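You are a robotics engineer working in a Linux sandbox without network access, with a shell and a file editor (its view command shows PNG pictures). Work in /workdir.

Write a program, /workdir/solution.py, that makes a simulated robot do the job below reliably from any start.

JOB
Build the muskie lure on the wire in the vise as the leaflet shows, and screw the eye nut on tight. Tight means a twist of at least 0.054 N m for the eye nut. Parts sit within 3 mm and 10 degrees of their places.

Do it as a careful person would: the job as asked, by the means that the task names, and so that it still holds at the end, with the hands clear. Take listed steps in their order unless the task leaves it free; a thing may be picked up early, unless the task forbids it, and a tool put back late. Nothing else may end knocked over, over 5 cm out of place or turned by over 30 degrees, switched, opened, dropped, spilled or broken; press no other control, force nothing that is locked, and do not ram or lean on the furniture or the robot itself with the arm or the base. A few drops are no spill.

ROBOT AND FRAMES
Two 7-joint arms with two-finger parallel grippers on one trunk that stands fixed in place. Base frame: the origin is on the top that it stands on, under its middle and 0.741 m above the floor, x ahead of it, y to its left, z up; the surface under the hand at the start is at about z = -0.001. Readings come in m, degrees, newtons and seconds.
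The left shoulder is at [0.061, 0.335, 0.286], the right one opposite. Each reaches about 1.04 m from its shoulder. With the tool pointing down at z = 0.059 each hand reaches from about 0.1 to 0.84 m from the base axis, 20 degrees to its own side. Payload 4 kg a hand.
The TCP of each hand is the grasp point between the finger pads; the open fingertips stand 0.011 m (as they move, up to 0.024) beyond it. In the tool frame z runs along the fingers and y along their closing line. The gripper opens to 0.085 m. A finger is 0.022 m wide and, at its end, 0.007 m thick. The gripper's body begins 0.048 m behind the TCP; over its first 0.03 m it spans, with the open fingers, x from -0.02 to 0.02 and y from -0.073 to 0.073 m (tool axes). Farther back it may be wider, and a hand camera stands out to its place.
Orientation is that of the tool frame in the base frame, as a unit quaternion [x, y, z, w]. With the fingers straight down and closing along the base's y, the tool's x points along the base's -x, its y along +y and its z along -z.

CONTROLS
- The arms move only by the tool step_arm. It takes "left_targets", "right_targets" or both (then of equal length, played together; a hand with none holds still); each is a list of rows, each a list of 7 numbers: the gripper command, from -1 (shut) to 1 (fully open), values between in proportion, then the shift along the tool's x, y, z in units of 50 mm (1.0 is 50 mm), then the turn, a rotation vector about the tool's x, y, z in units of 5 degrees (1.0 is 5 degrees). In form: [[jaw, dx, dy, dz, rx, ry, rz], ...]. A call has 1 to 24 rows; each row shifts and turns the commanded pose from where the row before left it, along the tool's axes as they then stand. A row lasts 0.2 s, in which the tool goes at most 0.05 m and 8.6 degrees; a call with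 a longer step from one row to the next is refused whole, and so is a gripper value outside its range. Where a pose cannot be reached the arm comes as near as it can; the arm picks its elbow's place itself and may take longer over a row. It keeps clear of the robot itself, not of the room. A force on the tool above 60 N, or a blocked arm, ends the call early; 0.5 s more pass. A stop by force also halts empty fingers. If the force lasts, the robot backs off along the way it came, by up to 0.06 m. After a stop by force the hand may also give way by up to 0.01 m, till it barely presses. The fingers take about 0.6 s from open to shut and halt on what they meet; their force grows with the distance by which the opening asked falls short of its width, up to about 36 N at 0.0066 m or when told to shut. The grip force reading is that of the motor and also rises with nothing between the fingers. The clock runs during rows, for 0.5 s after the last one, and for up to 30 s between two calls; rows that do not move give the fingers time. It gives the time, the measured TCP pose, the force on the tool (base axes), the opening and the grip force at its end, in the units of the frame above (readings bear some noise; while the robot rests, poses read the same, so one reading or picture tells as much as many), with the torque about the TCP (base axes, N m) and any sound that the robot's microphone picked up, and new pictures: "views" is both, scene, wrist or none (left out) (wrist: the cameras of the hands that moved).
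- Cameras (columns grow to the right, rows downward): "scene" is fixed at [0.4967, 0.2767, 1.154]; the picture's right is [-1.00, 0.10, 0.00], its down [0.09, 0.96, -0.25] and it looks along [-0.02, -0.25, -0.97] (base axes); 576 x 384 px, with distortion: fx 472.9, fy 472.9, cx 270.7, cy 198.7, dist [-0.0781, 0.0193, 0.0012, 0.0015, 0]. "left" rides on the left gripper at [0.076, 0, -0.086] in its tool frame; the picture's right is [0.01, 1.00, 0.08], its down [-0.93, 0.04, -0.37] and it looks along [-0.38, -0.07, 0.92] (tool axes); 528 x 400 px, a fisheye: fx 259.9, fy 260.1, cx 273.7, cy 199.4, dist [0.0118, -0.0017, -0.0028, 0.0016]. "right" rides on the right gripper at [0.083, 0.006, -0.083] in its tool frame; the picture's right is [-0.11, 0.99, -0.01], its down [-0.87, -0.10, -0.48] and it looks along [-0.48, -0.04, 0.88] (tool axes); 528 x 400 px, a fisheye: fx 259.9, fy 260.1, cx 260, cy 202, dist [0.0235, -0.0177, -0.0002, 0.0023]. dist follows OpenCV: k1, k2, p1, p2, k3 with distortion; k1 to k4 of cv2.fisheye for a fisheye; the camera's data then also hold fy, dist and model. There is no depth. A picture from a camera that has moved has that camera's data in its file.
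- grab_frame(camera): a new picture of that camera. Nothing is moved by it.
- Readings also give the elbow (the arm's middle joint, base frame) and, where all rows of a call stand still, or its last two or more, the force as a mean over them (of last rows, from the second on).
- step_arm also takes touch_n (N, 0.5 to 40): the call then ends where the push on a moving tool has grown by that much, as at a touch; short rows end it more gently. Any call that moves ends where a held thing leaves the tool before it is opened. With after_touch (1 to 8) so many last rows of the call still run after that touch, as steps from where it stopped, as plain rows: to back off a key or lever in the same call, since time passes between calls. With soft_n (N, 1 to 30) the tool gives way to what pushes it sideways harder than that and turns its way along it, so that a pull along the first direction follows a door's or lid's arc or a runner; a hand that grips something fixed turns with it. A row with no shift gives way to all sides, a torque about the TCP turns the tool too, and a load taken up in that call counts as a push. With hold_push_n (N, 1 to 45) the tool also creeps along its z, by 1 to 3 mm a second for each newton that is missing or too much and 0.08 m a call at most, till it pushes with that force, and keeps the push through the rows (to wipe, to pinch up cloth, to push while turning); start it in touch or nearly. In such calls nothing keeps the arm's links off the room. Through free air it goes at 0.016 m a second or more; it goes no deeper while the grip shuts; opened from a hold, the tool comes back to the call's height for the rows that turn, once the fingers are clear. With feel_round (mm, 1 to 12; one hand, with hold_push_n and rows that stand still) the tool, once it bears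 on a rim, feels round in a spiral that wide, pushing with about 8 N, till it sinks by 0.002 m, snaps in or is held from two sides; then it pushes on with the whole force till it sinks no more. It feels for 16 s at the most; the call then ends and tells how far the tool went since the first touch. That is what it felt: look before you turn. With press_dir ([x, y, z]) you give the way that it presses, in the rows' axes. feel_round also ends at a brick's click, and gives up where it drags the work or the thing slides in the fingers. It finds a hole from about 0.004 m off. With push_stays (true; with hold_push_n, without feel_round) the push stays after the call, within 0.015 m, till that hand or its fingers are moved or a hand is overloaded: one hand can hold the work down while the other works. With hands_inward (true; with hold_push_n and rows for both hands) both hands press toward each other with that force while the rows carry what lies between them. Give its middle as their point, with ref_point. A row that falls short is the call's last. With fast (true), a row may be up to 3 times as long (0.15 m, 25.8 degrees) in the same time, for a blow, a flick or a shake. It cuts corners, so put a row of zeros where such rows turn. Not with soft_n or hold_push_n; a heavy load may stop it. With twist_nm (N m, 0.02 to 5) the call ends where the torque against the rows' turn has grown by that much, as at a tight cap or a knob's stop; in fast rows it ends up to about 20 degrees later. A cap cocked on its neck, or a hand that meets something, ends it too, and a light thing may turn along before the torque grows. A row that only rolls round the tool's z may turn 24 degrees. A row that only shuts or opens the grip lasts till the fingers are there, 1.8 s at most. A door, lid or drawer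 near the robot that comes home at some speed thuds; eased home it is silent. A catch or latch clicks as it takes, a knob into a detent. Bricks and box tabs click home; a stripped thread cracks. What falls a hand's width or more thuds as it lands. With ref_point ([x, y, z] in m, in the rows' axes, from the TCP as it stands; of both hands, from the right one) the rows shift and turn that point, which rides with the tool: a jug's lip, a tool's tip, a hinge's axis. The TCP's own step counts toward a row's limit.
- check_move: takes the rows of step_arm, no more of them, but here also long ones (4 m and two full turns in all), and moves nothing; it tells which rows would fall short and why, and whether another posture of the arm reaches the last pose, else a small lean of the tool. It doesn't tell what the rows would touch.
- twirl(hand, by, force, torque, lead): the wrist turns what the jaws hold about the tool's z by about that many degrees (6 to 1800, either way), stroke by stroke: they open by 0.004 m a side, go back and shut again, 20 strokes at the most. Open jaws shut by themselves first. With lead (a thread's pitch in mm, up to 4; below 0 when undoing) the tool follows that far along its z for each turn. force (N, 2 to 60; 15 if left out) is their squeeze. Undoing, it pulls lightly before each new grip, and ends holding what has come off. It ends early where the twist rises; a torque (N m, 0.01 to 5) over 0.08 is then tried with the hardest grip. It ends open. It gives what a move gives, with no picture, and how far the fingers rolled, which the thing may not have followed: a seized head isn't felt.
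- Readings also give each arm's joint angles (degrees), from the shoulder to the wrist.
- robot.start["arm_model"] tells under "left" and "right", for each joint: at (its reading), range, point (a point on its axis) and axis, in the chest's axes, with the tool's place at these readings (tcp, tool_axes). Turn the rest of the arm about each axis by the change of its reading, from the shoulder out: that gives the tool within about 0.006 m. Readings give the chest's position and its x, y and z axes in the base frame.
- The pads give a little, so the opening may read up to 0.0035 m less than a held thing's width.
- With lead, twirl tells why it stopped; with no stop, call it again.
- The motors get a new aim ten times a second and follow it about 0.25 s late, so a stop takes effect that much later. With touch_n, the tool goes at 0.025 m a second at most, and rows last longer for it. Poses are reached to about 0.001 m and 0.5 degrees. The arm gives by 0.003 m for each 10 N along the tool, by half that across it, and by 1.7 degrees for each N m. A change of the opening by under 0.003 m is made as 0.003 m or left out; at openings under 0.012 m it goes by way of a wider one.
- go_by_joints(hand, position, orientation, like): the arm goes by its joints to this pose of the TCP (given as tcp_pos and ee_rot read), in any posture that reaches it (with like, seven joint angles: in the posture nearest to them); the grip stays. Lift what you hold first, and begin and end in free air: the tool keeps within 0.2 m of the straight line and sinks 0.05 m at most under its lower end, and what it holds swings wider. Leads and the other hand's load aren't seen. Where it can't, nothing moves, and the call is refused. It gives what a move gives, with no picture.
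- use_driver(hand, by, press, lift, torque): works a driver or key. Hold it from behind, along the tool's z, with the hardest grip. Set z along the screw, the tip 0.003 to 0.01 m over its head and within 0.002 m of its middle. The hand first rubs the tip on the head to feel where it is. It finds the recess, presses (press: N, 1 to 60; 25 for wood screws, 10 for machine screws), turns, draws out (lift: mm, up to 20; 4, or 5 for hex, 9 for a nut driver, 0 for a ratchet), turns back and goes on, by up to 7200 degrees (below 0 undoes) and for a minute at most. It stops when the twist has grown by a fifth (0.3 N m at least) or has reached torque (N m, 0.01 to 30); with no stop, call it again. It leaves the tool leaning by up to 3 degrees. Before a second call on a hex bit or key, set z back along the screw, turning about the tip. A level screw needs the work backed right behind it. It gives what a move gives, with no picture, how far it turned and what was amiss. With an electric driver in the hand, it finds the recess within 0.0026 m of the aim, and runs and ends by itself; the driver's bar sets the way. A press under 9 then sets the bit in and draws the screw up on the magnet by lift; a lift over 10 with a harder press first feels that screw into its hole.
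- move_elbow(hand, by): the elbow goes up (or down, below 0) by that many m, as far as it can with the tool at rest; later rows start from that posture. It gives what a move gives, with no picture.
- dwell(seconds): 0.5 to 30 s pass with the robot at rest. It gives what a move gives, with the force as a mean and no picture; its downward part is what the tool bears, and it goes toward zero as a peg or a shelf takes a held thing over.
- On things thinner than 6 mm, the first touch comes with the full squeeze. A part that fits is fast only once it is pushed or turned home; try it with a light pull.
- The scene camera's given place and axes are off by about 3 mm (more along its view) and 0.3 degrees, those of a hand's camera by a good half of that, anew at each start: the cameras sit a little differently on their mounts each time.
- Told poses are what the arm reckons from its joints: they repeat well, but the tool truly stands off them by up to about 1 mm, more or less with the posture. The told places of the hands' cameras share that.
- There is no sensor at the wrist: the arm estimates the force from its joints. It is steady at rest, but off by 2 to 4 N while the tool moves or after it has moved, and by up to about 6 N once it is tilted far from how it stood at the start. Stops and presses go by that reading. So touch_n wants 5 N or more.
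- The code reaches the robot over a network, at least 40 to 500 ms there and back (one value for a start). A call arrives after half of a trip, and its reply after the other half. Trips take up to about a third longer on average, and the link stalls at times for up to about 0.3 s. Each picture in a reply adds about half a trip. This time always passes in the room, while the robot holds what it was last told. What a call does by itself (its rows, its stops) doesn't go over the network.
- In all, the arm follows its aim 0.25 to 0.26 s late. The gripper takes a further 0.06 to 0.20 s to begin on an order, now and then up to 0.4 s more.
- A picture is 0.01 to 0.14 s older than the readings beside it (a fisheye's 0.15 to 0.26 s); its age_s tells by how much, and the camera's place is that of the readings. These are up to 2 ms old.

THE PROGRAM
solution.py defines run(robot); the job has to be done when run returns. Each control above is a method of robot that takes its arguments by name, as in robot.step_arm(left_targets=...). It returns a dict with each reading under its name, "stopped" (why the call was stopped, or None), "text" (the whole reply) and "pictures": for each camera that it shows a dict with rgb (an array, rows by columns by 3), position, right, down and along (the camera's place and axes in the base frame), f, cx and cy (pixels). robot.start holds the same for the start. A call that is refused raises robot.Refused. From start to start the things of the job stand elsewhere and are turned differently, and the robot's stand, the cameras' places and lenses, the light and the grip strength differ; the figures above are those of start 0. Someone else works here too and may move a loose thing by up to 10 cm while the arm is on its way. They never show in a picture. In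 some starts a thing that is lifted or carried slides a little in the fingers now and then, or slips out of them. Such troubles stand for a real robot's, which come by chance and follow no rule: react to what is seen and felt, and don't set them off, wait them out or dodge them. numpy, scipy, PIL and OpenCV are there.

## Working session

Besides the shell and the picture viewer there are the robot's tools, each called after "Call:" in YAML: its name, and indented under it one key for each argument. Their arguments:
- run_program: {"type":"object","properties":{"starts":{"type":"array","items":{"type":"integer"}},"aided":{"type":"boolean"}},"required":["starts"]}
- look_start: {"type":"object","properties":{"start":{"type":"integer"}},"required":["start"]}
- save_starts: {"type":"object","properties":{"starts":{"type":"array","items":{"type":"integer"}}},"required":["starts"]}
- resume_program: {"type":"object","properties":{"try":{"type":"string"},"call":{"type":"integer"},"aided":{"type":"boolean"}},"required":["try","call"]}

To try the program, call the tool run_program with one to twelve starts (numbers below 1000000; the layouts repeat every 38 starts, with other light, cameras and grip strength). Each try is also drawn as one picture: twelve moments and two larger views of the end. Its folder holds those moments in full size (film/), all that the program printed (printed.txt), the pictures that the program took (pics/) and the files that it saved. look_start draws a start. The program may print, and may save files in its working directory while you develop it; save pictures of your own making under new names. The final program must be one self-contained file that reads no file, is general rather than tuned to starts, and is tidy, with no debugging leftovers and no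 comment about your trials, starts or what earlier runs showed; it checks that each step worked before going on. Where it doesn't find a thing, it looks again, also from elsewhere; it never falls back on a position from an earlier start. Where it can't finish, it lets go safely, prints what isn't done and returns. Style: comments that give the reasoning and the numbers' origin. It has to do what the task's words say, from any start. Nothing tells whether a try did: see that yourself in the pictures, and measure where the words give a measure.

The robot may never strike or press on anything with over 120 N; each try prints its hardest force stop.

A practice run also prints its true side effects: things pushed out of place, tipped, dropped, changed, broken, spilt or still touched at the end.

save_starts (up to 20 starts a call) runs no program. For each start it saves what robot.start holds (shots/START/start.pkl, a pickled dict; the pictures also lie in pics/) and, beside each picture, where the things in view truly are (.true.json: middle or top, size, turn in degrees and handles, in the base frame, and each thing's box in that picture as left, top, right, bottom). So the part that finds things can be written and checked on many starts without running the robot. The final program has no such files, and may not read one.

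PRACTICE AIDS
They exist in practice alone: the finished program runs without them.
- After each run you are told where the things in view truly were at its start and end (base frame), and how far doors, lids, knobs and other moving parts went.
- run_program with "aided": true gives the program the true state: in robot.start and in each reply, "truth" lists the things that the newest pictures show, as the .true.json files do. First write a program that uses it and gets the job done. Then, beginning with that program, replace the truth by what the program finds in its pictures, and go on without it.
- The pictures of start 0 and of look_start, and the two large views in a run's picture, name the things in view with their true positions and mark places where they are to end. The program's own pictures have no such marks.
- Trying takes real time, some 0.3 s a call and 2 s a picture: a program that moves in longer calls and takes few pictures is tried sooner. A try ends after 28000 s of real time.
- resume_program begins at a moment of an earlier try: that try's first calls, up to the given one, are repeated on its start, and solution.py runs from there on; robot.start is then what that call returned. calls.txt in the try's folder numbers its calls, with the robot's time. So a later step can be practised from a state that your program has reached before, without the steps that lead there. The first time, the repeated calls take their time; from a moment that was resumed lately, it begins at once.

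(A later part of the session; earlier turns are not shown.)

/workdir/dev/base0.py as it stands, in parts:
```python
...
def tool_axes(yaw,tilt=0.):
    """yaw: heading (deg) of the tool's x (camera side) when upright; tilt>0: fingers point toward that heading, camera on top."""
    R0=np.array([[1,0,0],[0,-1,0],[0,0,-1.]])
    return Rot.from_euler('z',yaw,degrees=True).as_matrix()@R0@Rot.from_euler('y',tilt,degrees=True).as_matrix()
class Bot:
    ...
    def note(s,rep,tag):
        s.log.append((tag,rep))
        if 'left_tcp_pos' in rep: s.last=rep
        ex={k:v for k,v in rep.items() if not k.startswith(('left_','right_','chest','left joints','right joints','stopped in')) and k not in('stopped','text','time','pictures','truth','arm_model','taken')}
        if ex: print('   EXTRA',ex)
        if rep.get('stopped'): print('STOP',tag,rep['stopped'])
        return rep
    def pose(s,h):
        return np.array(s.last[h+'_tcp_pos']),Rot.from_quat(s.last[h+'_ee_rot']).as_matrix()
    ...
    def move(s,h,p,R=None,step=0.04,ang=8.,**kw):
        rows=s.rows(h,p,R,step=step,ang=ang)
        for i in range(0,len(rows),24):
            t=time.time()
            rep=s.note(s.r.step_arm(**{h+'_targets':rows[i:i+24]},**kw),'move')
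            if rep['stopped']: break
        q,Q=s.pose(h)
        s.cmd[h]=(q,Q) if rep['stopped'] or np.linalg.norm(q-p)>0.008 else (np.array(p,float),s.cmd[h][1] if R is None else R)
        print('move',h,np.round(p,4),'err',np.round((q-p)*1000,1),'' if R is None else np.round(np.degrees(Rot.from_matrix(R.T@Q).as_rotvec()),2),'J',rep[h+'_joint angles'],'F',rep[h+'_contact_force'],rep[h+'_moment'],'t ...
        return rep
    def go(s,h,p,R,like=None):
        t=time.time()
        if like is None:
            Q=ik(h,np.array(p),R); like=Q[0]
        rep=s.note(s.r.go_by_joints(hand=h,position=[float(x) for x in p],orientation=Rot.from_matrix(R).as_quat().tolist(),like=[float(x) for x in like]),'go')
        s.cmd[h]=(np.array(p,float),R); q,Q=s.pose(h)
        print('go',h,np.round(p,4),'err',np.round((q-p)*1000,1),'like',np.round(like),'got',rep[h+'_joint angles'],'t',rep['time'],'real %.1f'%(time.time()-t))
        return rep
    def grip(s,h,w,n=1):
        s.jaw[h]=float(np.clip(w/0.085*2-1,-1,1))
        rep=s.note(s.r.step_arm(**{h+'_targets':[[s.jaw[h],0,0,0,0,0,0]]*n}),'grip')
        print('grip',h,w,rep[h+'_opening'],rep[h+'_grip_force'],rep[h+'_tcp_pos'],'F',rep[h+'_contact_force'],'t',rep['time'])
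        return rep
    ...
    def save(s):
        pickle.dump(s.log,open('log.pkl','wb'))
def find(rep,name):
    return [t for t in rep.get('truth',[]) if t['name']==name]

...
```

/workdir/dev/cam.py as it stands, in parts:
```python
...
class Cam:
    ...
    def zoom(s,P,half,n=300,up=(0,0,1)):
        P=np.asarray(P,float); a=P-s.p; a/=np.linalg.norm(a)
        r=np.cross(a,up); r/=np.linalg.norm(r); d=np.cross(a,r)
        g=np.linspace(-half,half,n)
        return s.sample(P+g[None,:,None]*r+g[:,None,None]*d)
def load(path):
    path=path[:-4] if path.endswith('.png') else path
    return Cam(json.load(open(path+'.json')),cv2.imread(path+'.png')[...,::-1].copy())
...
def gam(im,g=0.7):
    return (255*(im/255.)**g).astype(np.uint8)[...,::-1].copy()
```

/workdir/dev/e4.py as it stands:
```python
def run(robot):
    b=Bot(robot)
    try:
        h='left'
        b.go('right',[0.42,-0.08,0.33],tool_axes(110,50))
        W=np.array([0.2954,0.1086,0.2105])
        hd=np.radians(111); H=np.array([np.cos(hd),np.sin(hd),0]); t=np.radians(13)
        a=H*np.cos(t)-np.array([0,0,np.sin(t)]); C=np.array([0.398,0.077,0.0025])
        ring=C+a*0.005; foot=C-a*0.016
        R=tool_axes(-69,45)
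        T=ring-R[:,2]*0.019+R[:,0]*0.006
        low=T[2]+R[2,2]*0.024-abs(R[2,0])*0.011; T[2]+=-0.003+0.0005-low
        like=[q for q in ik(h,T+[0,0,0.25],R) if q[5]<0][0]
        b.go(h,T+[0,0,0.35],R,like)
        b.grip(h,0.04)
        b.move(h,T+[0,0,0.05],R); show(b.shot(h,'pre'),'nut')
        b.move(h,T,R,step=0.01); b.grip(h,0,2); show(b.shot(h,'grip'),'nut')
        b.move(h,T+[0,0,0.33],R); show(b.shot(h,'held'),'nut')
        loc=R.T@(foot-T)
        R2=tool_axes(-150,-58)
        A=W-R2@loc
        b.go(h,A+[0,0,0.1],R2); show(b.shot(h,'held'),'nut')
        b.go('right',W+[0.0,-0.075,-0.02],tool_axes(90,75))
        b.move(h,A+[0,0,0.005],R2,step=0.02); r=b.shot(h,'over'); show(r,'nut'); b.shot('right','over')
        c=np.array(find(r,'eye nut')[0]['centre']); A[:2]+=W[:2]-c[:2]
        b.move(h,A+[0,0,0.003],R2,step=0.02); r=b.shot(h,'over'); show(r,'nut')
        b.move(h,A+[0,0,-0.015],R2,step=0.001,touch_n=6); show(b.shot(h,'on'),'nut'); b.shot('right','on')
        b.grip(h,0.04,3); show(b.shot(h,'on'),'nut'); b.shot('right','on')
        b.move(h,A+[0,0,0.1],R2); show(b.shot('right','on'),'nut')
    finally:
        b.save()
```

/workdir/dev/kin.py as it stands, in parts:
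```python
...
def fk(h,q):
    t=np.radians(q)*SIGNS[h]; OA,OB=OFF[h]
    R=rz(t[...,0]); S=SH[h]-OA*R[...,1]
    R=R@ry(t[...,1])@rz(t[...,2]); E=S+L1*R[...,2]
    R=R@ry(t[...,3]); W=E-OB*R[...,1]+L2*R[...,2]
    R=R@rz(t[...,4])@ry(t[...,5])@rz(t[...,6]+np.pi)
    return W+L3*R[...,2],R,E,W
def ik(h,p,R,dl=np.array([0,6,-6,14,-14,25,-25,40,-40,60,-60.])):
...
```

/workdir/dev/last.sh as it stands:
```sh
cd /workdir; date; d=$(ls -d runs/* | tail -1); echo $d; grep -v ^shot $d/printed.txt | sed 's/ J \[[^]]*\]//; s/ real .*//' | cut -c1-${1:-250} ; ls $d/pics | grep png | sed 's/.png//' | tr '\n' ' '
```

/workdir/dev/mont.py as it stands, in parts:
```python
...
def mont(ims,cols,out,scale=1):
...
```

Call:
run_program:
  starts: [9]
  aided: true

```text
start 9: the program crashed; ended at 29 s after 11 calls; force stops 0; side effects: mp nut is still touched; picture: runs/006_start9/film.png
truly, at the start (base frame, m): green bead middle [0.379, -0.12, 0.018], turned 14.0 degrees; small copper propeller middle [0.419, 0.147, 0.003], turned -103.0 degrees; brass bead middle [0.156, 0.162, 0.003], turned 47.0 degrees; spotted lure body middle [0.244, 0.067, 0.033], turned 135.0 degrees; brass bead middle [0.266, -0.087, 0.017], turned -162.0 degrees; lure head middle [0.375, 0.401, 0.027], turned -64.0 degrees; large steel propeller middle [0.353, 0.17, 0.003], turned -130.0 degrees; eye nut middle [0.398, 0.077, 0.002], turned -159.0 degrees; lure leaflet middle [0.538, -0.208, 0.128], turned -103.0 degrees; peg board middle [0.308, -0.126, 0.018], turned -104.0 degrees; peg board middle [0.336, 0.345, 0.008], turned -57.0 degrees
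truly, at the end (base frame, m): green bead middle [0.379, -0.12, 0.018], turned 14.0 degrees; small copper propeller middle [0.419, 0.147, 0.003], turned -103.0 degrees; brass bead middle [0.156, 0.162, 0.003], turned 47.0 degrees; spotted lure body middle [0.244, 0.067, 0.033], turned 135.0 degrees; brass bead middle [0.266, -0.087, 0.017], turned -162.0 degrees; lure head middle [0.375, 0.401, 0.027], turned -64.0 degrees; large steel propeller middle [0.353, 0.17, 0.003], turned -130.0 degrees; eye nut middle [0.397, 0.077, 0.331], turned -159.0 degrees; lure leaflet middle [0.538, -0.208, 0.128], turned -103.0 degrees; peg board middle [0.308, -0.126, 0.018], turned -104.0 degrees; peg board middle [0.336, 0.345, 0.008], turned -57.0 degrees
go right [ 0.42 -0.08  0.33] err [ 0.  -0.1  0.2] like [  3.  23.   0.  95. -48.  84. 121.] got [2.4, 22.9, -1.4, 94.4, -47.0, 84.0, 120.6] t 3.2 real 2.7
go left [0.393  0.0901 0.3722] err [-0.2 -0.  -0.2] like [  8.   4.   0. 129. 115. -43. -70.] got [8.9, -5.1, 1.2, 116.5, 130.5, -54.8, -93.6] t 17.5 real 10.6
grip left 0.04 0.04 0.1 [0.393, 0.0901, 0.3725] F [1.4, -2.9, 2.6] t 18.7
move left [0.393  0.0901 0.0722] err [ 0.6  0.2 -0.8] [-0.24 -0.22  0.1 ] J [12.0, 40.6, 5.8, 142.2, 61.2, -49.4, 0.7] F [1.8, -2.7, 1.9] [0.22, 0.16, -0.25] t 21.3 real 1.8
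shot left pre 5 real 1.2
   TRUE eye nut [0.398, 0.077, 0.002] -159.0 103 [-0.008, 0.013] {}
move left [0.393  0.0901 0.0222] err [-0.2  0.2  0.2] [-0.03 -0.21  0.02] J [12.7, 51.4, 6.6, 141.7, 54.5, -56.1, 10.5] F [0.9, -3.1, 3.0] [0.46, 0.09, -0.21] t 23.4 real 1.5
grip left 0 0.0224 43.8 [0.3929, 0.0903, 0.0223] F [1.0, -3.1, 2.9] t 24.9
shot left grip 8 real 0.9
   TRUE eye nut [0.398, 0.077, 0.002] -159.0 102 [-0.008, 0.013] {}
move left [0.393  0.0901 0.3522] err [-0.7  0.7 -0.2] [-0.02  0.07  0.09] J [7.9, -3.7, 0.2, 119.2, 128.4, -52.5, -90.0] F [0.5, -2.1, 1.1] [0.19, -0.03, -0.2] t 28.0 real 3.7
shot left held 10 real 1.2
   TRUE eye nut [0.398, 0.077, 0.332] -159.0 103 [0.321, 0.342] {}
Traceback (most recent call last):
  File "solution.py", line 125, in run
    b.go(h,A+[0,0,0.1],R2); show(b.shot(h,'held'),'nut')
    ~~~~^^^^^^^^^^^^^^^^^^
  File "solution.py", line 82, in go
    rep=s.note(s.r.go_by_joints(hand=h,position=[float(x) for x in p],orientation=Rot.from_matrix(R).as_quat().tolist(),like=[float(x) for x in like]),'go')
               ~~~~~~~~~~~~~~~~^^^^^^^^^^^^^^^^^^^^^^^^^^^^^^^^^^^^^^^^^^^^^^^^^^^^^^^^^^^^^^^^^^^^^^^^^^^^^^^^^^^^^^^^^^^^^^^^^^^^^^^^^^^^^^^^^^^^^^^
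Refused: it found no way there; nothing moved
```

```bash
bash /workdir/dev/last.sh
```

```text
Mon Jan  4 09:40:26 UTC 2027
runs/006_start9
go right [ 0.42 -0.08  0.33] err [ 0.  -0.1  0.2] like [  3.  23.   0.  95. -48.  84. 121.] got [2.4, 22.9, -1.4, 94.4, -47.0, 84.0, 120.6] t 3.2
go left [0.393  0.0901 0.3722] err [-0.2 -0.  -0.2] like [  8.   4.   0. 129. 115. -43. -70.] got [8.9, -5.1, 1.2, 116.5, 130.5, -54.8, -93.6] t 17.5
grip left 0.04 0.04 0.1 [0.393, 0.0901, 0.3725] F [1.4, -2.9, 2.6] t 18.7
move left [0.393  0.0901 0.0722] err [ 0.6  0.2 -0.8] [-0.24 -0.22  0.1 ] F [1.8, -2.7, 1.9] [0.22, 0.16, -0.25] t 21.3
   TRUE eye nut [0.398, 0.077, 0.002] -159.0 103 [-0.008, 0.013] {}
move left [0.393  0.0901 0.0222] err [-0.2  0.2  0.2] [-0.03 -0.21  0.02] F [0.9, -3.1, 3.0] [0.46, 0.09, -0.21] t 23.4
grip left 0 0.0224 43.8 [0.3929, 0.0903, 0.0223] F [1.0, -3.1, 2.9] t 24.9
   TRUE eye nut [0.398, 0.077, 0.002] -159.0 102 [-0.008, 0.013] {}
move left [0.393  0.0901 0.3522] err [-0.7  0.7 -0.2] [-0.02  0.07  0.09] F [0.5, -2.1, 1.1] [0.19, -0.03, -0.2] t 28.0
   TRUE eye nut [0.398, 0.077, 0.332] -159.0 103 [0.321, 0.342] {}
Traceback (most recent call last):
  File "solution.py", line 125, in run
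    b.go(h,A+[0,0,0.1],R2); show(b.shot(h,'held'),'nut')
    ~~~~^^^^^^^^^^^^^^^^^^
  File "solution.py", line 82, in go
    rep=s.note(s.r.go_by_joints(hand=h,position=[float(x) for x in p],orientation=Rot.from_matrix(R).as_quat().tolist(),like=[float(x) for x in like]),'go')
               ~~~~~~~~~~~~~~~~^^^^^^^^^^^^^^^^^^^^^^^^^^^^^^^^^^^^^^^^^^^^^^^^^^^^^^^^^^^^^^^^^^^^^^^^^^^^^^^^^^^^^^^^^^^^^^^^^^^^^^^^^^^^^^^^^^^^^^^
Refused: it found no way there; nothing moved
000_left 000_right 000_scene 006_left 010_left 012_left 
```

```bash
cd /workdir/dev; cat ../runs/006_start9/calls.txt | cut -c1-100 | tail -4; python3 - <<'E'
s=open('base0.py').read()
s=s.replace("    def grip(s,h","""    def gos(s,h,p,R,like=None,seg=50):
        if like is None: like=ik(h,np.array(p),R)[0]
        q0=np.array(s.last[h+'_joint angles']); n=int(np.ceil(np.abs(like-q0).max()/seg))
        for k in range(1,n):
            q=q0+(like-q0)*k/n; s.go(h,*fk(h,q)[:2],q)
        return s.go(h,p,R,like)
    def grip(s,h""")
open('base0.py','w').write(s)
s=open('e4.py').read()
i=s.index("        like=[q for"); j=s.index("        loc=R.T")
s=s[:i]+s[j:]
s=s.replace("b.go('right',[0.42,-0.08,0.33],tool_axes(110,50))","b.move('right',[0.35,-0.2,0.40],tool_axes(90,30))").replace("b.go(h,A+","b.gos(h,A+").replace("b.go('right',W+[0.0,-0.075,-0.02],tool_axes(90,75))","b.gos('right',W+[0.04,-0.10,0.02],tool_axes(112,70))")
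open('e5.py','w').write(s)
E
python3 -c "
from kin import *; from base0 import *
q0=np.array([7.9, -3.7, 0.2, 119.2, 128.4, -52.5, -90.0]);q1=ik('left',np.array([.28,.1,.34]),tool_axes(-150,-58))[0];print(q1)
for t in np.linspace(0,1,6): print(fk('left',q0+(q1-q0)*t)[0])
print(ik('right',np.array([0.2954,0.1086,0.2105])+[0.04,-0.10,0.02],tool_axes(112,70))[:2].round())
"; cd ..;cat dev/kin.py dev/base0.py dev/e5.py > solution.py
```

```text
7 24.9 s step_arm
8 25.0 s grab_frame
9 28.0 s step_arm
10 28.2 s grab_frame
[ 91.01167096  15.08178273   0.         111.67157676  46.65432527
  91.89018467  43.39848279]
[0.39187485 0.08988791 0.35164873]
[0.47491806 0.01479395 0.38698952]
[ 0.50685512 -0.02272509  0.39682942]
[ 0.48187247 -0.01950956  0.37136669]
[0.40001447 0.02382478 0.33764165]
[0.28 0.1  0.34]
[[ 10.  37.   0. 117. -71.  77. 154.]
 [  4.  38.  -8. 117. -69.  72. 153.]]
```

Call:
resume_program:
  try: "006_start9"
  call: 9
  aided: true

```text
start 9: the program crashed; ended at 30 s after 2 calls; force stops 0; side effects: mp nut is still touched; picture: runs/007_start9/film.png
truly, at the start (base frame, m): green bead middle [0.379, -0.12, 0.018], turned 14.0 degrees; small copper propeller middle [0.419, 0.147, 0.003], turned -103.0 degrees; brass bead middle [0.156, 0.162, 0.003], turned 47.0 degrees; spotted lure body middle [0.244, 0.067, 0.033], turned 135.0 degrees; brass bead middle [0.266, -0.087, 0.017], turned -162.0 degrees; lure head middle [0.375, 0.401, 0.027], turned -64.0 degrees; large steel propeller middle [0.353, 0.17, 0.003], turned -130.0 degrees; eye nut middle [0.398, 0.077, 0.002], turned -159.0 degrees; lure leaflet middle [0.538, -0.208, 0.128], turned -103.0 degrees; peg board middle [0.308, -0.126, 0.018], turned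 -104.0 degrees; peg board middle [0.336, 0.345, 0.008], turned -57.0 degrees
truly, at the end (base frame, m): green bead middle [0.379, -0.12, 0.018], turned 14.0 degrees; small copper propeller middle [0.419, 0.147, 0.003], turned -103.0 degrees; brass bead middle [0.156, 0.162, 0.003], turned 47.0 degrees; spotted lure body middle [0.244, 0.067, 0.033], turned 135.0 degrees; brass bead middle [0.266, -0.087, 0.017], turned -162.0 degrees; lure head middle [0.375, 0.401, 0.027], turned -64.0 degrees; large steel propeller middle [0.353, 0.17, 0.003], turned -130.0 degrees; eye nut middle [0.397, 0.077, 0.331], turned -159.0 degrees; lure leaflet middle [0.538, -0.208, 0.128], turned -103.0 degrees; peg board middle [0.308, -0.126, 0.018], turned -104.0 degrees; peg board middle [0.336, 0.345, 0.008], turned -57.0 degrees
move right [ 0.35 -0.2   0.4 ] err [-0.8 -0.1 -1.4] [-0.2  -0.    0.11] J [-0.6, -3.2, 4.3, 100.4, -29.8, 86.0, 97.7] F [1.7, 0.5, -1.9] [-0.17, 0.21, -0.25] t 29.6 real 1.9
Traceback (most recent call last):
  File "solution.py", line 125, in run
    b.gos(h,A+[0,0,0.1],R2); show(b.shot(h,'held'),'nut')
    ~~~~~^^^^^^^^^^^^^^^^^^
  File "solution.py", line 90, in gos
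    q=q0+(like-q0)*k/n; s.go(h,*fk(h,q)[:2],q)
                        ~~~~^^^^^^^^^^^^^^^^^^
  File "solution.py", line 82, in go
    rep=s.note(s.r.go_by_joints(hand=h,position=[float(x) for x in p],orientation=Rot.from_matrix(R).as_quat().tolist(),like=[float(x) for x in like]),'go')
               ~~~~~~~~~~~~~~~~^^^^^^^^^^^^^^^^^^^^^^^^^^^^^^^^^^^^^^^^^^^^^^^^^^^^^^^^^^^^^^^^^^^^^^^^^^^^^^^^^^^^^^^^^^^^^^^^^^^^^^^^^^^^^^^^^^^^^^^
Refused: it found no way there; nothing moved
```

```bash
bash /workdir/dev/last.sh | tail -1
```

```text
Refused: it found no way there; nothing movedls: cannot access 'runs/007_start9/pics': No such file or directory
```

```bash
cd /workdir/dev; cat > e6.py <<'E'
def jrows(b,h,q1):
    q0=np.array(b.last[h+'_joint angles']); n=int(np.abs(q1-q0).max()/3)+1
    rows=[]; frm=b.cmd[h]; k=0
    while k<n:
        m=k+1
        while m<n and len(b.rows(h,*fk(h,q0+(q1-q0)*(m+1)/n)[:2],frm=frm))==1 and m-k<3: m+=1
        to=fk(h,q0+(q1-q0)*m/n)[:2]; rows+=b.rows(h,*to,frm=frm); frm=to; k=m
    for i in range(0,len(rows),24):
        print(b.r.check_move(**{h+'_targets':rows[i:i+24]})['text'])
        r=b.note(b.r.step_arm(**{h+'_targets':rows[i:i+24]}),'j')
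    b.cmd[h]=frm
    print('jrows',len(rows),q1.round(),r[h+'_joint angles'],r['time'])
def run(robot):
    b=Bot(robot); h='left'
    b.move('right',[0.30,-0.3,0.45],tool_axes(90,0))
    q0=np.array(b.last[h+'_joint angles'])
    q1=np.array([91,15,0,111.7,46.7,91.9,43.4])
    for f in (0.1,0.2,0.33,0.5,0.7,1.0,0.0):
        q=q0+(q1-q0)*f
        try: b.go(h,*fk(h,q)[:2],q)
        except robot.Refused as e: print(f,e)
    jrows(b,h,q0)
    jrows(b,h,q1)
    jrows(b,h,np.array([40,10,0,100,0,70,-150.]))
    jrows(b,h,np.array([40,10,30,100,0,70,150.]))
    jrows(b,h,np.array([40,10,0,120,0,-20,0.]))
    jrows(b,h,q1)
    b.save()
E
cd ..;cat dev/kin.py dev/base0.py dev/e6.py > solution.py
```

```text
(no output)
```

Call:
resume_program:
  try: "006_start9"
  call: 9
  aided: true

```text
start 9: the program ran to its end; ended at 97 s after 36 calls; force stops 0; side effects: mp nut is still touched; picture: runs/008_start9/film.png
truly, at the start (base frame, m): green bead middle [0.379, -0.12, 0.018], turned 14.0 degrees; small copper propeller middle [0.419, 0.147, 0.003], turned -103.0 degrees; brass bead middle [0.156, 0.162, 0.003], turned 47.0 degrees; spotted lure body middle [0.244, 0.067, 0.033], turned 135.0 degrees; brass bead middle [0.266, -0.087, 0.017], turned -162.0 degrees; lure head middle [0.375, 0.401, 0.027], turned -64.0 degrees; large steel propeller middle [0.353, 0.17, 0.003], turned -130.0 degrees; eye nut middle [0.398, 0.077, 0.002], turned -159.0 degrees; lure leaflet middle [0.538, -0.208, 0.128], turned -103.0 degrees; peg board middle [0.308, -0.126, 0.018], turned -104.0 degrees; peg board middle [0.336, 0.345, 0.008], turned -57.0 degrees
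truly, at the end (base frame, m): green bead middle [0.379, -0.12, 0.018], turned 14.0 degrees; small copper propeller middle [0.419, 0.147, 0.003], turned -103.0 degrees; brass bead middle [0.156, 0.162, 0.003], turned 47.0 degrees; spotted lure body middle [0.244, 0.067, 0.033], turned 135.0 degrees; brass bead middle [0.266, -0.087, 0.017], turned -162.0 degrees; lure head middle [0.375, 0.401, 0.027], turned -64.0 degrees; large steel propeller middle [0.353, 0.17, 0.003], turned -130.0 degrees; eye nut middle [0.3, 0.112, 0.33], turned 121.0 degrees; peg board middle [0.308, -0.126, 0.018], turned -104.0 degrees; peg board middle [0.336, 0.345, 0.008], turned -57.0 degrees; lure leaflet middle [0.538, -0.208, 0.128], turned -103.0 degrees
move right [ 0.3  -0.3   0.45] err [-1.4 -0.6 -0.7] [-0.32  0.49  0.32] J [5.2, -9.6, -0.7, 88.9, -0.6, 100.3, 83.8] F [0.4, 1.7, -1.4] [-0.51, -0.09, -0.3] t 30.1 real 2.6
go left [0.44   0.0484 0.3707] err [ 0.1 -0.3  0.1] like [ 16.  -2.   0. 118. 120. -38. -77.] got [12.1, -1.7, -4.0, 118.3, 120.0, -38.0, -76.7] t 31.7 real 2.2
go left [0.4753 0.015  0.3873] err [ 0.2 -0.2 -0.3] like [ 25.   0.   0. 118. 112. -24. -63.] got [16.2, 0.4, -8.1, 117.5, 111.5, -23.6, -62.7] t 33.3 real 2.0
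go left [ 0.502  -0.0139  0.398 ] err [-0.2 -0.2 -0.5] like [ 35.   2.   0. 117. 101.  -5. -46.] got [30.4, 2.6, -5.1, 116.6, 102.3, -4.3, -46.7] t 35.2 real 2.5
go left [ 0.5019 -0.0258  0.3878] err [-0.3  0.4 -0.4] like [ 49.   6.   0. 115.  88.  20. -23.] got [46.2, 5.7, -3.2, 115.2, 86.9, 19.9, -22.3] t 37.3 real 2.9
go left [ 0.4474 -0.0023  0.3532] err [-0.1  0.3 -0.5] like [ 66.   9.   0. 114.  71.  49.   3.] got [65.5, 9.3, -0.5, 114.0, 71.3, 48.5, 3.5] t 39.6 real 2.7
go left [0.2802 0.1002 0.3404] err [0.1 0.4 0.3] like [ 91.  15.   0. 112.  47.  92.  43.] got [88.9, 14.9, -2.6, 111.7, 47.0, 92.4, 43.1] t 42.8 real 4.1
0.0 it found no way there; nothing moved
every row is in reach
every row is in reach
jrows 25 [  8.  -4.   0. 119. 128. -52. -90.] [39.2, -5.3, 28.9, 120.0, 131.4, -49.4, -92.8] 50.0
every row is in reach
every row is in reach
jrows 25 [ 91.  15.   0. 112.  47.  92.  43.] [92.6, 14.9, 1.8, 112.1, 46.8, 91.4, 43.7] 56.7
every row is in reach
every row is in reach
every row is in reach
jrows 50 [  40.   10.    0.  100.    0.   70. -150.] [79.8, 11.9, 48.9, 101.4, -9.7, 70.8, -138.5] 69.2
every row is in reach
every row is in reach
every row is in reach
jrows 49 [ 40.  10.  30. 100.   0.  70. 150.] [30.3, 9.7, 18.7, 99.7, 1.8, 70.0, 147.7] 81.5
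every row is in reach
every row is in reach
jrows 25 [ 40.  10.   0. 120.   0. -20.   0.] [6.1, 13.9, -40.0, 119.0, -21.7, -22.0, 26.6] 88.3
every row is in reach
every row is in reach
jrows 34 [ 91.  15.   0. 112.  47.  92.  43.] [77.0, 15.9, -17.2, 111.3, 48.5, 95.4, 40.0] 96.9
```

```bash
cd /workdir/dev; python3 - <<'E'
s=open('base0.py').read()
i=s.index("    def gos(");j=s.index("    def grip(")
s=s[:i]+'''    def gos(b,h,p,R,q1=None):
        if q1 is None: q1=ik(h,np.array(p),R)[0]
        q0=np.array(b.last[h+'_joint angles']); n=int(np.abs(q1-q0).max()/2)+1
        rows=[]; frm=b.cmd[h]; k=0
        while k<n:
            m=k+1
            while m<n and len(b.rows(h,*fk(h,q0+(q1-q0)*(m+1)/n)[:2],frm=frm))==1 and m-k<4: m+=1
            to=fk(h,q0+(q1-q0)*m/n)[:2] if m<n else (np.array(p,float),R); rows+=b.rows(h,*to,frm=frm); frm=to; k=m
        for i in range(0,len(rows),24):
            r=b.note(b.r.step_arm(**{h+'_targets':rows[i:i+24]}),'j')
            if r['stopped']: frm=b.pose(h); break
        b.cmd[h]=frm if np.linalg.norm(b.pose(h)[0]-frm[0])<0.008 else b.pose(h)
        print('gos',h,len(rows),q1.round(),r[h+'_joint angles'],np.round((b.pose(h)[0]-p)*1000,1),r['time'])
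'''+s[j:]
open('base0.py','w').write(s)
E
cd ..;cat dev/kin.py dev/base0.py dev/e5.py > solution.py
```

```text
(no output)
```

Call:
resume_program:
  try: "006_start9"
  call: 9
  aided: true

```text
start 9: the program ran to its end; ended at 48 s after 17 calls; force stops 0; side effects: none; picture: runs/009_start9/film.png
truly, at the start (base frame, m): green bead middle [0.379, -0.12, 0.018], turned 14.0 degrees; small copper propeller middle [0.419, 0.147, 0.003], turned -103.0 degrees; brass bead middle [0.156, 0.162, 0.003], turned 47.0 degrees; spotted lure body middle [0.244, 0.067, 0.033], turned 135.0 degrees; brass bead middle [0.266, -0.087, 0.017], turned -162.0 degrees; lure head middle [0.375, 0.401, 0.027], turned -64.0 degrees; large steel propeller middle [0.353, 0.17, 0.003], turned -130.0 degrees; eye nut middle [0.398, 0.077, 0.002], turned -159.0 degrees; lure leaflet middle [0.538, -0.208, 0.128], turned -103.0 degrees; peg board middle [0.308, -0.126, 0.018], turned -104.0 degrees; peg board middle [0.336, 0.345, 0.008], turned -57.0 degrees
truly, at the end (base frame, m): green bead middle [0.379, -0.12, 0.018], turned 14.0 degrees; small copper propeller middle [0.419, 0.147, 0.003], turned -103.0 degrees; brass bead middle [0.156, 0.162, 0.003], turned 47.0 degrees; spotted lure body middle [0.244, 0.067, 0.033], turned 135.0 degrees; brass bead middle [0.266, -0.087, 0.017], turned -162.0 degrees; lure head middle [0.375, 0.401, 0.027], turned -64.0 degrees; large steel propeller middle [0.353, 0.17, 0.003], turned -130.0 degrees; eye nut middle [0.295, 0.109, 0.223], turned 121.0 degrees; peg board middle [0.308, -0.126, 0.018], turned -104.0 degrees; lure leaflet middle [0.538, -0.208, 0.128], turned -103.0 degrees; peg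 board middle [0.336, 0.345, 0.008], turned -57.0 degrees
move right [ 0.35 -0.2   0.4 ] err [-0.8 -0.1 -1.4] [-0.2  -0.    0.11] J [-0.6, -3.2, 4.3, 100.4, -29.8, 86.0, 97.7] F [1.7, 0.5, -1.9] [-0.17, 0.21, -0.25] t 29.6 real 1.9
gos left 23 [ 92.  16.   0. 112.  46.  92.  43.] [81.8, 16.4, -12.2, 111.1, 47.6, 94.6, 40.3] [ 0.1 -0.1  0.2] 35.3
shot left held 3 real 2.1
   TRUE eye nut [0.296, 0.109, 0.326] 121.0 1 [0.31, 0.343] {}
gos right 8 [ 10.  37.   0. 117. -71.  77. 154.] [3.1, 38.2, -9.6, 117.3, -68.8, 71.6, 153.3] [ 0.3  0.4 -0.5] 37.9
move left [0.276  0.0974 0.2408] err [ 0.5  0.  -0.3] [-0.13 -0.01  0.13] J [83.8, 26.8, -10.2, 118.8, 49.2, 82.9, 26.5] F [-0.7, -1.1, 2.3] [0.11, 0.74, 0.33] t 39.5 real 2.1
shot left over 6 real 0.9
   TRUE eye nut [0.296, 0.109, 0.231] 121.0 1 [0.215, 0.247] {}
shot right over 7 real 1.1
move left [0.2754 0.097  0.2388] err [0.2 0.4 0.1] [-0.16  0.09  0.14] J [83.9, 27.0, -10.3, 118.9, 49.1, 82.8, 26.3] F [-0.8, -1.1, 1.7] [0.14, 0.78, 0.35] t 41.0 real 1.2
shot left over 9 real 1.4
   TRUE eye nut [0.295, 0.109, 0.229] 121.0 1 [0.213, 0.246] {}
STOP move stopped in row 10 (left hand): the force on the tool changed by as much as was asked; the commanded pose now lies on the row's line, as far along as the tool got
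move left [0.2754 0.097  0.2208] err [ 0.4  0.2 12.4] [-0.19  0.01  0.03] J [83.9, 27.8, -10.3, 119.2, 49.3, 82.2, 25.4] F [-0.8, -0.4, 2.7] [0.0, 0.7, 0.31] t 43.9 real 2.9
shot left on 11 real 1.0
   TRUE eye nut [0.295, 0.109, 0.223] 121.0 0 [0.207, 0.24] {}
shot right on 12 real 1.0
grip left 0.04 0.04 0.1 [0.2758, 0.0972, 0.2332] F [-0.9, -0.4, 2.4] t 45.9
shot left on 14 real 0.9
   TRUE eye nut [0.295, 0.109, 0.223] 121.0 0 [0.207, 0.24] {}
shot right on 15 real 1.1
move left [0.2754 0.097  0.3358] err [-0.4 -0.3 -0.1] [-0.12  0.13 -0.01] J [82.2, 16.5, -11.8, 111.0, 47.4, 94.5, 40.4] F [-0.9, -1.6, 1.1] [-0.01, 0.5, 0.28] t 47.8 real 0.9
shot right on 17 real 0.9
   TRUE eye nut [0.295, 0.109, 0.223] 121.0 0 [0.207, 0.24] {}
```

```bash
bash /workdir/dev/last.sh; cd /workdir/dev;  python3 -c "
from cam import *; from mont import mont; import glob
ims=[gam(load(f).zoom([0.2954,0.1086,0.215],0.04,300)) for f in sorted(glob.glob('../runs/009_start9/pics/*.png'))[1:]]
mont(ims,4,'../view/a.png')"
```

```text
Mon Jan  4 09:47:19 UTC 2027
runs/009_start9
move right [ 0.35 -0.2   0.4 ] err [-0.8 -0.1 -1.4] [-0.2  -0.    0.11] F [1.7, 0.5, -1.9] [-0.17, 0.21, -0.25] t 29.6
gos left 23 [ 92.  16.   0. 112.  46.  92.  43.] [81.8, 16.4, -12.2, 111.1, 47.6, 94.6, 40.3] [ 0.1 -0.1  0.2] 35.3
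   TRUE eye nut [0.296, 0.109, 0.326] 121.0 1 [0.31, 0.343] {}
gos right 8 [ 10.  37.   0. 117. -71.  77. 154.] [3.1, 38.2, -9.6, 117.3, -68.8, 71.6, 153.3] [ 0.3  0.4 -0.5] 37.9
move left [0.276  0.0974 0.2408] err [ 0.5  0.  -0.3] [-0.13 -0.01  0.13] F [-0.7, -1.1, 2.3] [0.11, 0.74, 0.33] t 39.5
   TRUE eye nut [0.296, 0.109, 0.231] 121.0 1 [0.215, 0.247] {}
move left [0.2754 0.097  0.2388] err [0.2 0.4 0.1] [-0.16  0.09  0.14] F [-0.8, -1.1, 1.7] [0.14, 0.78, 0.35] t 41.0
   TRUE eye nut [0.295, 0.109, 0.229] 121.0 1 [0.213, 0.246] {}
STOP move stopped in row 10 (left hand): the force on the tool changed by as much as was asked; the commanded pose now lies on the row's line, as far along as the tool got
move left [0.2754 0.097  0.2208] err [ 0.4  0.2 12.4] [-0.19  0.01  0.03] F [-0.8, -0.4, 2.7] [0.0, 0.7, 0.31] t 43.9
   TRUE eye nut [0.295, 0.109, 0.223] 121.0 0 [0.207, 0.24] {}
grip left 0.04 0.04 0.1 [0.2758, 0.0972, 0.2332] F [-0.9, -0.4, 2.4] t 45.9
   TRUE eye nut [0.295, 0.109, 0.223] 121.0 0 [0.207, 0.24] {}
move left [0.2754 0.097  0.3358] err [-0.4 -0.3 -0.1] [-0.12  0.13 -0.01] F [-0.9, -1.6, 1.1] [-0.01, 0.5, 0.28] t 47.8
   TRUE eye nut [0.295, 0.109, 0.223] 121.0 0 [0.207, 0.24] {}
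017_left 020_left 021_right 024_left 026_left 027_right 029_left 031_right 033_right 
```

View /workdir/view/a.png

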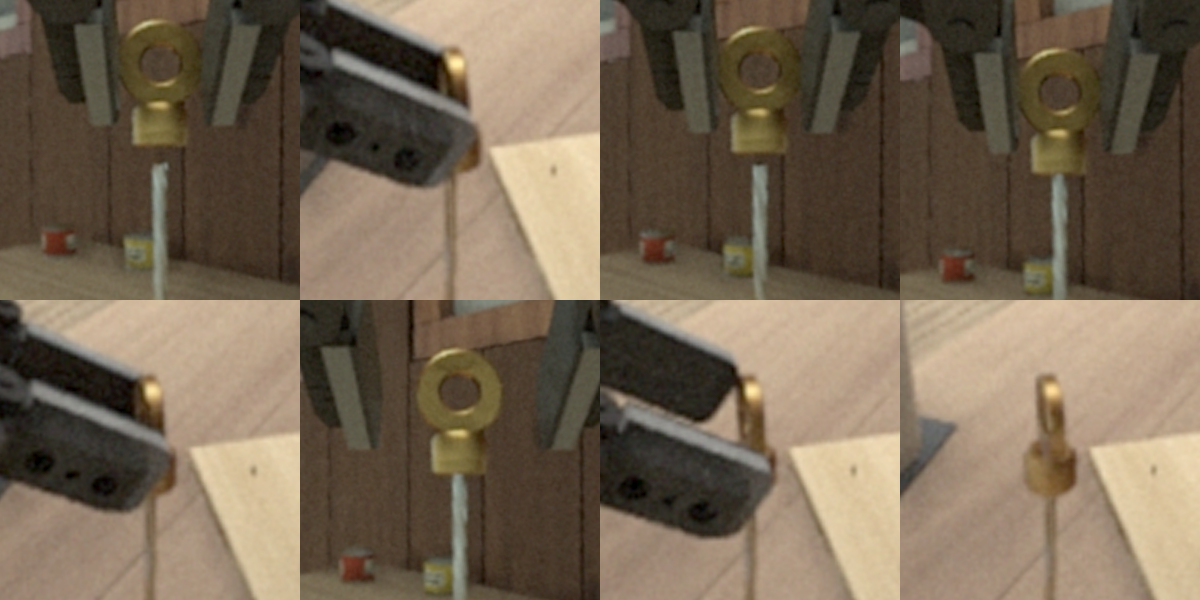

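```bash
cd /workdir/dev; tail -2 ../runs/009_start9/calls.txt; cat > e7.py <<'E'
def run(robot):
    b=Bot(robot); h='left'
    W=np.array([0.2954,0.1086,0.2105])
    def nut():
        t=find(robot.grab_frame(camera='right'),'eye nut')[0]; return t
    try:
      for k in range(7):
        t=nut(); yaw=125-(125-t['yaw'])%180; z=t['centre'][2]+0.005+0.018
        if k==0: b.gos(h,[W[0],W[1],0.33],tool_axes(yaw),np.array([57,6,15,100,0,70,-165.]))
        b.move(h,[W[0],W[1],z+0.025]); y0=np.degrees(np.arctan2(*b.cmd[h][1][1::-1,0]))
        if k:
            for y in np.linspace(-175,yaw,4)[1:]: b.move(h,[W[0],W[1],z+0.025],tool_axes(y))
        b.move(h,[W[0],W[1],z],step=0.02); b.grip(h,0,2)
        while yaw>-170:
            r=b.note(robot.step_arm(left_targets=[[-1,0,0,0,0,0,1.5]]*6,twist_nm=0.15),'turn'); yaw-=45
            t=nut()
            print('TURN',yaw,r['left_joint angles'][6],r['left_moment'],r['left_contact_force'],r['left_tcp_pos'],r['left_opening'],t['centre'],t['yaw'],t['foot_top_z'])
            if r['stopped']: print(r['text']); return
        b.cmd[h]=(b.cmd[h][0],tool_axes(yaw))
        b.grip(h,0.035,2)
    finally: b.save()
E
cd ..;cat dev/kin.py dev/base0.py dev/e7.py > solution.py
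```

```text
25 47.8 s step_arm
26 48.0 s grab_frame
```

Call:
resume_program:
  try: "009_start9"
  call: 25
  aided: true

```text
start 9: the program ran to its end; ended at 78 s after 20 calls; force stops 0; side effects: mp nut is still touched; picture: runs/010_start9/film.png
truly, at the start (base frame, m): green bead middle [0.379, -0.12, 0.018], turned 14.0 degrees; small copper propeller middle [0.419, 0.147, 0.003], turned -103.0 degrees; brass bead middle [0.156, 0.162, 0.003], turned 47.0 degrees; spotted lure body middle [0.244, 0.067, 0.033], turned 135.0 degrees; brass bead middle [0.266, -0.087, 0.017], turned -162.0 degrees; lure head middle [0.375, 0.401, 0.027], turned -64.0 degrees; large steel propeller middle [0.353, 0.17, 0.003], turned -130.0 degrees; eye nut middle [0.398, 0.077, 0.002], turned -159.0 degrees; lure leaflet middle [0.538, -0.208, 0.128], turned -103.0 degrees; peg board middle [0.308, -0.126, 0.018], turned -104.0 degrees; peg board middle [0.336, 0.345, 0.008], turned -57.0 degrees
truly, at the end (base frame, m): green bead middle [0.379, -0.12, 0.018], turned 14.0 degrees; small copper propeller middle [0.419, 0.147, 0.003], turned -103.0 degrees; brass bead middle [0.156, 0.162, 0.003], turned 47.0 degrees; spotted lure body middle [0.244, 0.067, 0.033], turned 135.0 degrees; brass bead middle [0.266, -0.087, 0.017], turned -162.0 degrees; lure head middle [0.375, 0.401, 0.027], turned -64.0 degrees; large steel propeller middle [0.353, 0.17, 0.003], turned -130.0 degrees; eye nut middle [0.295, 0.109, 0.223], turned -162.0 degrees; peg board middle [0.308, -0.126, 0.018], turned -104.0 degrees; lure leaflet middle [0.538, -0.208, 0.128], turned -103.0 degrees; peg board middle [0.336, 0.345, 0.008], turned -57.0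 degrees
gos left 44 [  57.    6.   15.  100.    0.   70. -165.] [68.9, 1.3, 26.8, 101.2, -0.5, 77.3, -162.7] [ 0.2  0.4 -0.3] 58.2
move left [0.2954 0.1086 0.271 ] err [ 0.3  0.  -0.2]  J [67.3, 4.4, 26.4, 109.5, -2.1, 66.5, -160.8] F [-0.5, -3.2, 1.6] [0.18, -0.16, 0.0] t 59.3 real 0.8
move left [0.2954 0.1086 0.246 ] err [0.1 0.3 0. ]  J [66.7, 6.0, 26.2, 112.7, -2.9, 61.8, -159.8] F [-0.1, -2.5, 0.7] [0.22, -0.07, -0.09] t 60.4 real 1.1
grip left 0 0.0039 40.8 [0.2951, 0.1087, 0.2458] F [-1.9, -3.8, 1.3] t 61.8
TURN 76.0 -115.9 [0.13, 0.27, -0.1] [-3.8, -3.5, 0.6] [0.2952, 0.1087, 0.2457] 0.0039 [0.295, 0.109, 0.223] 76.0 [0.207, 0.239]
TURN 31.0 -70.6 [0.36, -0.06, -0.05] [-3.0, -3.7, 1.5] [0.2954, 0.1086, 0.2457] 0.0039 [0.295, 0.109, 0.223] 31.0 [0.207, 0.239]
TURN -14.0 -26.2 [0.02, -0.09, 0.02] [-1.3, -2.3, 0.8] [0.2954, 0.1085, 0.2456] 0.0039 [0.295, 0.109, 0.223] -14.0 [0.207, 0.239]
TURN -59.0 18.2 [0.17, 0.22, -0.08] [-2.6, -3.3, 1.7] [0.2954, 0.1084, 0.2456] 0.0039 [0.295, 0.109, 0.223] -59.0 [0.207, 0.239]
TURN -104.0 62.2 [0.15, 0.11, -0.03] [-3.9, -2.6, 0.4] [0.2953, 0.1083, 0.2457] 0.0039 [0.295, 0.109, 0.223] -104.0 [0.207, 0.239]
TURN -149.0 106.7 [0.11, 0.13, -0.2] [-2.2, -2.4, 1.0] [0.2952, 0.1084, 0.2456] 0.0039 [0.295, 0.109, 0.223] -149.0 [0.207, 0.239]
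STOP turn stopped in row 3 (left hand): the torque grew by the amount asked; the commanded pose is now the measured one
TURN -194.0 120.3 [0.08, 0.07, 0.02] [-1.0, -2.0, 0.3] [0.2951, 0.1085, 0.2456] 0.0039 [0.295, 0.109, 0.223] -162.0 [0.207, 0.239]
time: 77.2
left_tcp_pos: [0.2951, 0.1085, 0.2456]
left_ee_rot: [-0.155, 0.988, 0.0, 0.0]
left_contact_force: [-1.0, -2.0, 0.3]
left_moment: [0.08, 0.07, 0.02]
left_opening: 0.0039
left_grip_force: 41.1
left_joint angles: [49.4, 6.2, 7.0, 112.2, -0.9, 61.7, 120.3]
left_elbow: [0.094, 0.299, 0.704]
right_tcp_pos: [0.3359, 0.0087, 0.23]
right_ee_rot: [0.459, 0.678, 0.324, -0.474]
right_contact_force: [2.0, -1.0, -1.6]
right_moment: [0.0, 0.08, -0.07]
right_opening: 0.0851
right_grip_force: 0.0
right_joint angles: [3.1, 38.0, -9.6, 117.4, -68.8, 71.4, 153.2]
right_elbow: [0.3181, -0.3221, 0.6181]
left joints allow a turn about the tool's z of: [50.0, -300.0]
chest position: [-0.0, -0.0001, 0.2859]
chest axes: [[1.0, 0.0, 0.0], [0.0, 1.0, 0.0], [0.0, 0.0, 1.0]]
stopped in row 3 (left hand): the torque grew by the amount asked; the commanded pose is now the measured one
```

```bash
bash /workdir/dev/last.sh | grep -E 'TURN|grip l|STOP|EXTRA'
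```

```text
grip left 0 0.0039 40.8 [0.2951, 0.1087, 0.2458] F [-1.9, -3.8, 1.3] t 61.8
TURN 76.0 -115.9 [0.13, 0.27, -0.1] [-3.8, -3.5, 0.6] [0.2952, 0.1087, 0.2457] 0.0039 [0.295, 0.109, 0.223] 76.0 [0.207, 0.239]
TURN 31.0 -70.6 [0.36, -0.06, -0.05] [-3.0, -3.7, 1.5] [0.2954, 0.1086, 0.2457] 0.0039 [0.295, 0.109, 0.223] 31.0 [0.207, 0.239]
TURN -14.0 -26.2 [0.02, -0.09, 0.02] [-1.3, -2.3, 0.8] [0.2954, 0.1085, 0.2456] 0.0039 [0.295, 0.109, 0.223] -14.0 [0.207, 0.239]
TURN -59.0 18.2 [0.17, 0.22, -0.08] [-2.6, -3.3, 1.7] [0.2954, 0.1084, 0.2456] 0.0039 [0.295, 0.109, 0.223] -59.0 [0.207, 0.239]
TURN -104.0 62.2 [0.15, 0.11, -0.03] [-3.9, -2.6, 0.4] [0.2953, 0.1083, 0.2457] 0.0039 [0.295, 0.109, 0.223] -104.0 [0.207, 0.239]
TURN -149.0 106.7 [0.11, 0.13, -0.2] [-2.2, -2.4, 1.0] [0.2952, 0.1084, 0.2456] 0.0039 [0.295, 0.109, 0.223] -149.0 [0.207, 0.239]
STOP turn stopped in row 3 (left hand): the torque grew by the amount asked; the commanded pose is now the measured one
TURN -194.0 120.3 [0.08, 0.07, 0.02] [-1.0, -2.0, 0.3] [0.2951, 0.1085, 0.2456] 0.0039 [0.295, 0.109, 0.223] -162.0 [0.207, 0.239]
```

```bash
cd /workdir/dev; cat > e7.py <<'E'
def run(robot):
    b=Bot(robot); h='left'
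    W=np.array([0.2954,0.1086,0.2105])
    def nut():
        t=find(robot.grab_frame(camera='right'),'eye nut')[0]; return t
    try:
      for k in range(12):
        t=nut(); yaw=125-(125-t['yaw'])%180; z=t['centre'][2]+0.005+0.018
        print('TURN nut',t['centre'],t['yaw'],t['foot_top_z'])
        if k==0: b.gos(h,[W[0],W[1],0.33],tool_axes(yaw),np.array([57,6,15,100,0,70,-165.]))
        b.move(h,[W[0],W[1],z+0.005]); y0=np.degrees(np.arctan2(*b.cmd[h][1][1::-1,0]))
        if k:
            for y in np.linspace(yaw-180,yaw,3)[1:]: b.move(h,[W[0],W[1],z+0.005],tool_axes(y),ang=23)
        b.move(h,[W[0],W[1],z],step=0.02); b.grip(h,0,2)
        out=[]
        for i in range(9):
            r=b.note(robot.step_arm(left_targets=[[-1,0,0,0,0,0,2]]*2),'turn'); yaw-=20
            out.append((r['left_moment'][2],r['left_contact_force'][2],round(r['left_opening']*1000,1)))
            if r['stopped'] or 'heard' in r or r['left_opening']>0.012: print('TURN',out,nut()); return
        print('TURN',out)
        b.cmd[h]=(b.cmd[h][0],tool_axes(yaw))
        b.grip(h,0.035,2)
    finally: b.save()
E
cd ..;cat dev/kin.py dev/base0.py dev/e7.py | sed "s/^        print('move'/        if 0: print('move'/; s/^        print('grip'/        if 0: print('grip'/" > solution.py
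```

```text
(no output)
```

Call:
resume_program:
  try: "009_start9"
  call: 25
  aided: true

```text
start 9: the program ran to its end; ended at 257 s after 176 calls; force stops 0; side effects: mp nut is still touched; picture: runs/011_start9/film.png
truly, at the start (base frame, m): green bead middle [0.379, -0.12, 0.018], turned 14.0 degrees; small copper propeller middle [0.419, 0.147, 0.003], turned -103.0 degrees; brass bead middle [0.156, 0.162, 0.003], turned 47.0 degrees; spotted lure body middle [0.244, 0.067, 0.033], turned 135.0 degrees; brass bead middle [0.266, -0.087, 0.017], turned -162.0 degrees; lure head middle [0.375, 0.401, 0.027], turned -64.0 degrees; large steel propeller middle [0.353, 0.17, 0.003], turned -130.0 degrees; eye nut middle [0.398, 0.077, 0.002], turned -159.0 degrees; lure leaflet middle [0.538, -0.208, 0.128], turned -103.0 degrees; peg board middle [0.308, -0.126, 0.018], turned -104.0 degrees; peg board middle [0.336, 0.345, 0.008], turned -57.0 degrees
truly, at the end (base frame, m): green bead middle [0.379, -0.12, 0.018], turned 14.0 degrees; small copper propeller middle [0.419, 0.147, 0.003], turned -103.0 degrees; brass bead middle [0.156, 0.162, 0.003], turned 47.0 degrees; spotted lure body middle [0.244, 0.067, 0.033], turned 135.0 degrees; brass bead middle [0.266, -0.087, 0.017], turned -162.0 degrees; lure head middle [0.375, 0.401, 0.027], turned -64.0 degrees; large steel propeller middle [0.353, 0.17, 0.003], turned -130.0 degrees; eye nut middle [0.295, 0.109, 0.221], turned -34.0 degrees; peg board middle [0.308, -0.126, 0.018], turned -104.0 degrees; lure leaflet middle [0.538, -0.208, 0.128], turned -103.0 degrees; peg board middle [0.336, 0.345, 0.008], turned -57.0 degrees
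.7, 3.9), (-0.05, 1.7, 3.9), (-0.17, 1.9, 3.9), (0.08, 0.4, 3.9), (-0.07, 1.2, 3.9), (-0.04, 0.7, 3.9)]
TURN nut [0.295, 0.109, 0.223] -59.0 [0.207, 0.239]
TURN [(0.04, 1.1, 3.9), (-0.01, 2.3, 3.9), (-0.15, 0.2, 3.9), (-0.23, 1.2, 3.9), (-0.14, 0.7, 3.9), (-0.11, 0.2, 3.9), (-0.03, 1.7, 3.9), (-0.13, 1.9, 3.9), (-0.13, 1.0, 3.9)]
TURN nut [0.295, 0.109, 0.223] 120.0 [0.207, 0.239]
TURN [(-0.11, 1.5, 3.9), (-0.17, 0.6, 3.9), (-0.18, 0.9, 3.9), (0.01, -0.1, 3.9), (0.02, 1.1, 3.9), (-0.05, 1.1, 3.9), (-0.27, 0.4, 3.9), (-0.2, 1.4, 3.9), (-0.09, 0.3, 3.9)]
TURN nut [0.295, 0.109, 0.223] -60.0 [0.207, 0.239]
TURN [(0.05, 1.6, 3.9), (-0.14, 2.5, 3.9), (-0.04, 1.2, 3.9), (0.1, 1.9, 3.9), (0.04, 0.5, 3.9), (-0.29, 2.6, 3.9), (0.05, -0.4, 3.9), (0.07, 1.8, 3.9), (-0.04, 0.7, 3.9)]
TURN nut [0.295, 0.109, 0.222] 119.0 [0.206, 0.238]
TURN [(-0.1, -0.1, 3.9), (-0.19, 2.1, 3.9), (0.0, 1.5, 3.9), (-0.12, 2.9, 3.9), (-0.22, 2.4, 3.9), (-0.04, 0.7, 3.9), (-0.03, 0.4, 3.9), (-0.09, 0.7, 3.9), (-0.1, 0.7, 3.9)]
TURN nut [0.295, 0.109, 0.222] -61.0 [0.206, 0.238]
TURN [(-0.01, 2.9, 3.9), (0.14, 2.5, 3.9), (0.04, 0.3, 3.9), (-0.08, 2.4, 3.9), (0.09, 2.4, 3.9), (0.06, 2.8, 3.9), (-0.17, 1.7, 3.9), (0.06, -0.1, 3.9), (-0.06, 0.8, 3.9)]
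TURN nut [0.295, 0.109, 0.222] 119.0 [0.206, 0.238]
TURN [(-0.08, 2.1, 3.9), (0.02, 1.3, 3.9), (0.04, 3.5, 3.9), (-0.04, 3.3, 3.9), (0.11, 2.5, 3.9), (-0.08, 1.2, 3.9), (-0.01, 1.6, 3.9), (-0.03, 0.9, 3.9), (0.02, 1.4, 3.9)]
TURN nut [0.295, 0.109, 0.222] -61.0 [0.206, 0.238]
TURN [(0.14, 1.9, 3.9), (0.02, 2.0, 3.9), (0.04, 1.4, 3.9), (-0.2, 0.9, 3.9), (0.08, 1.7, 3.9), (-0.03, 2.1, 3.9), (-0.12, 1.7, 3.9), (-0.15, -0.4, 3.9), (-0.08, 1.6, 3.9)]
TURN nut [0.295, 0.109, 0.221] 119.0 [0.205, 0.237]
TURN [(-0.16, 1.4, 3.9), (0.08, 2.2, 3.9), (0.12, 0.9, 3.9), (0.11, 0.3, 3.9), (-0.06, 0.5, 3.9), (-0.07, 2.2, 3.9), (-0.27, 1.6, 3.9), (-0.12, 2.0, 3.9), (-0.05, 1.9, 3.9)]
TURN nut [0.295, 0.109, 0.221] -61.0 [0.205, 0.237]
TURN [(0.05, 2.1, 3.9), (-0.03, 2.1, 3.9), (0.01, 2.5, 3.9), (0.1, 2.2, 3.9), (-0.12, 1.6, 3.9), (-0.09, 2.5, 3.9), (-0.03, 1.1, 3.9), (-0.17, 1.7, 3.9), (-0.02, 1.0, 3.9)]
TURN nut [0.295, 0.109, 0.221] 119.0 [0.205, 0.237]
TURN [(0.09, 2.6, 3.9), (-0.18, 2.0, 3.9), (-0.21, 2.6, 3.9), (-0.06, 3.4, 3.9), (-0.07, 3.5, 3.9), (-0.02, 1.8, 3.9), (-0.12, 1.2, 3.9), (0.9, 1.6, 5.6), (0.93, 0.6, 12.3)] {'name': 'eye nut', 'centre': [0.295, 0.109, 0.221], 'size': [0.022, 0.014, 0.032], 'yaw': -34.0, 'tilt': 0, 'foot_top_z': [0.204, 0.237]}
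```

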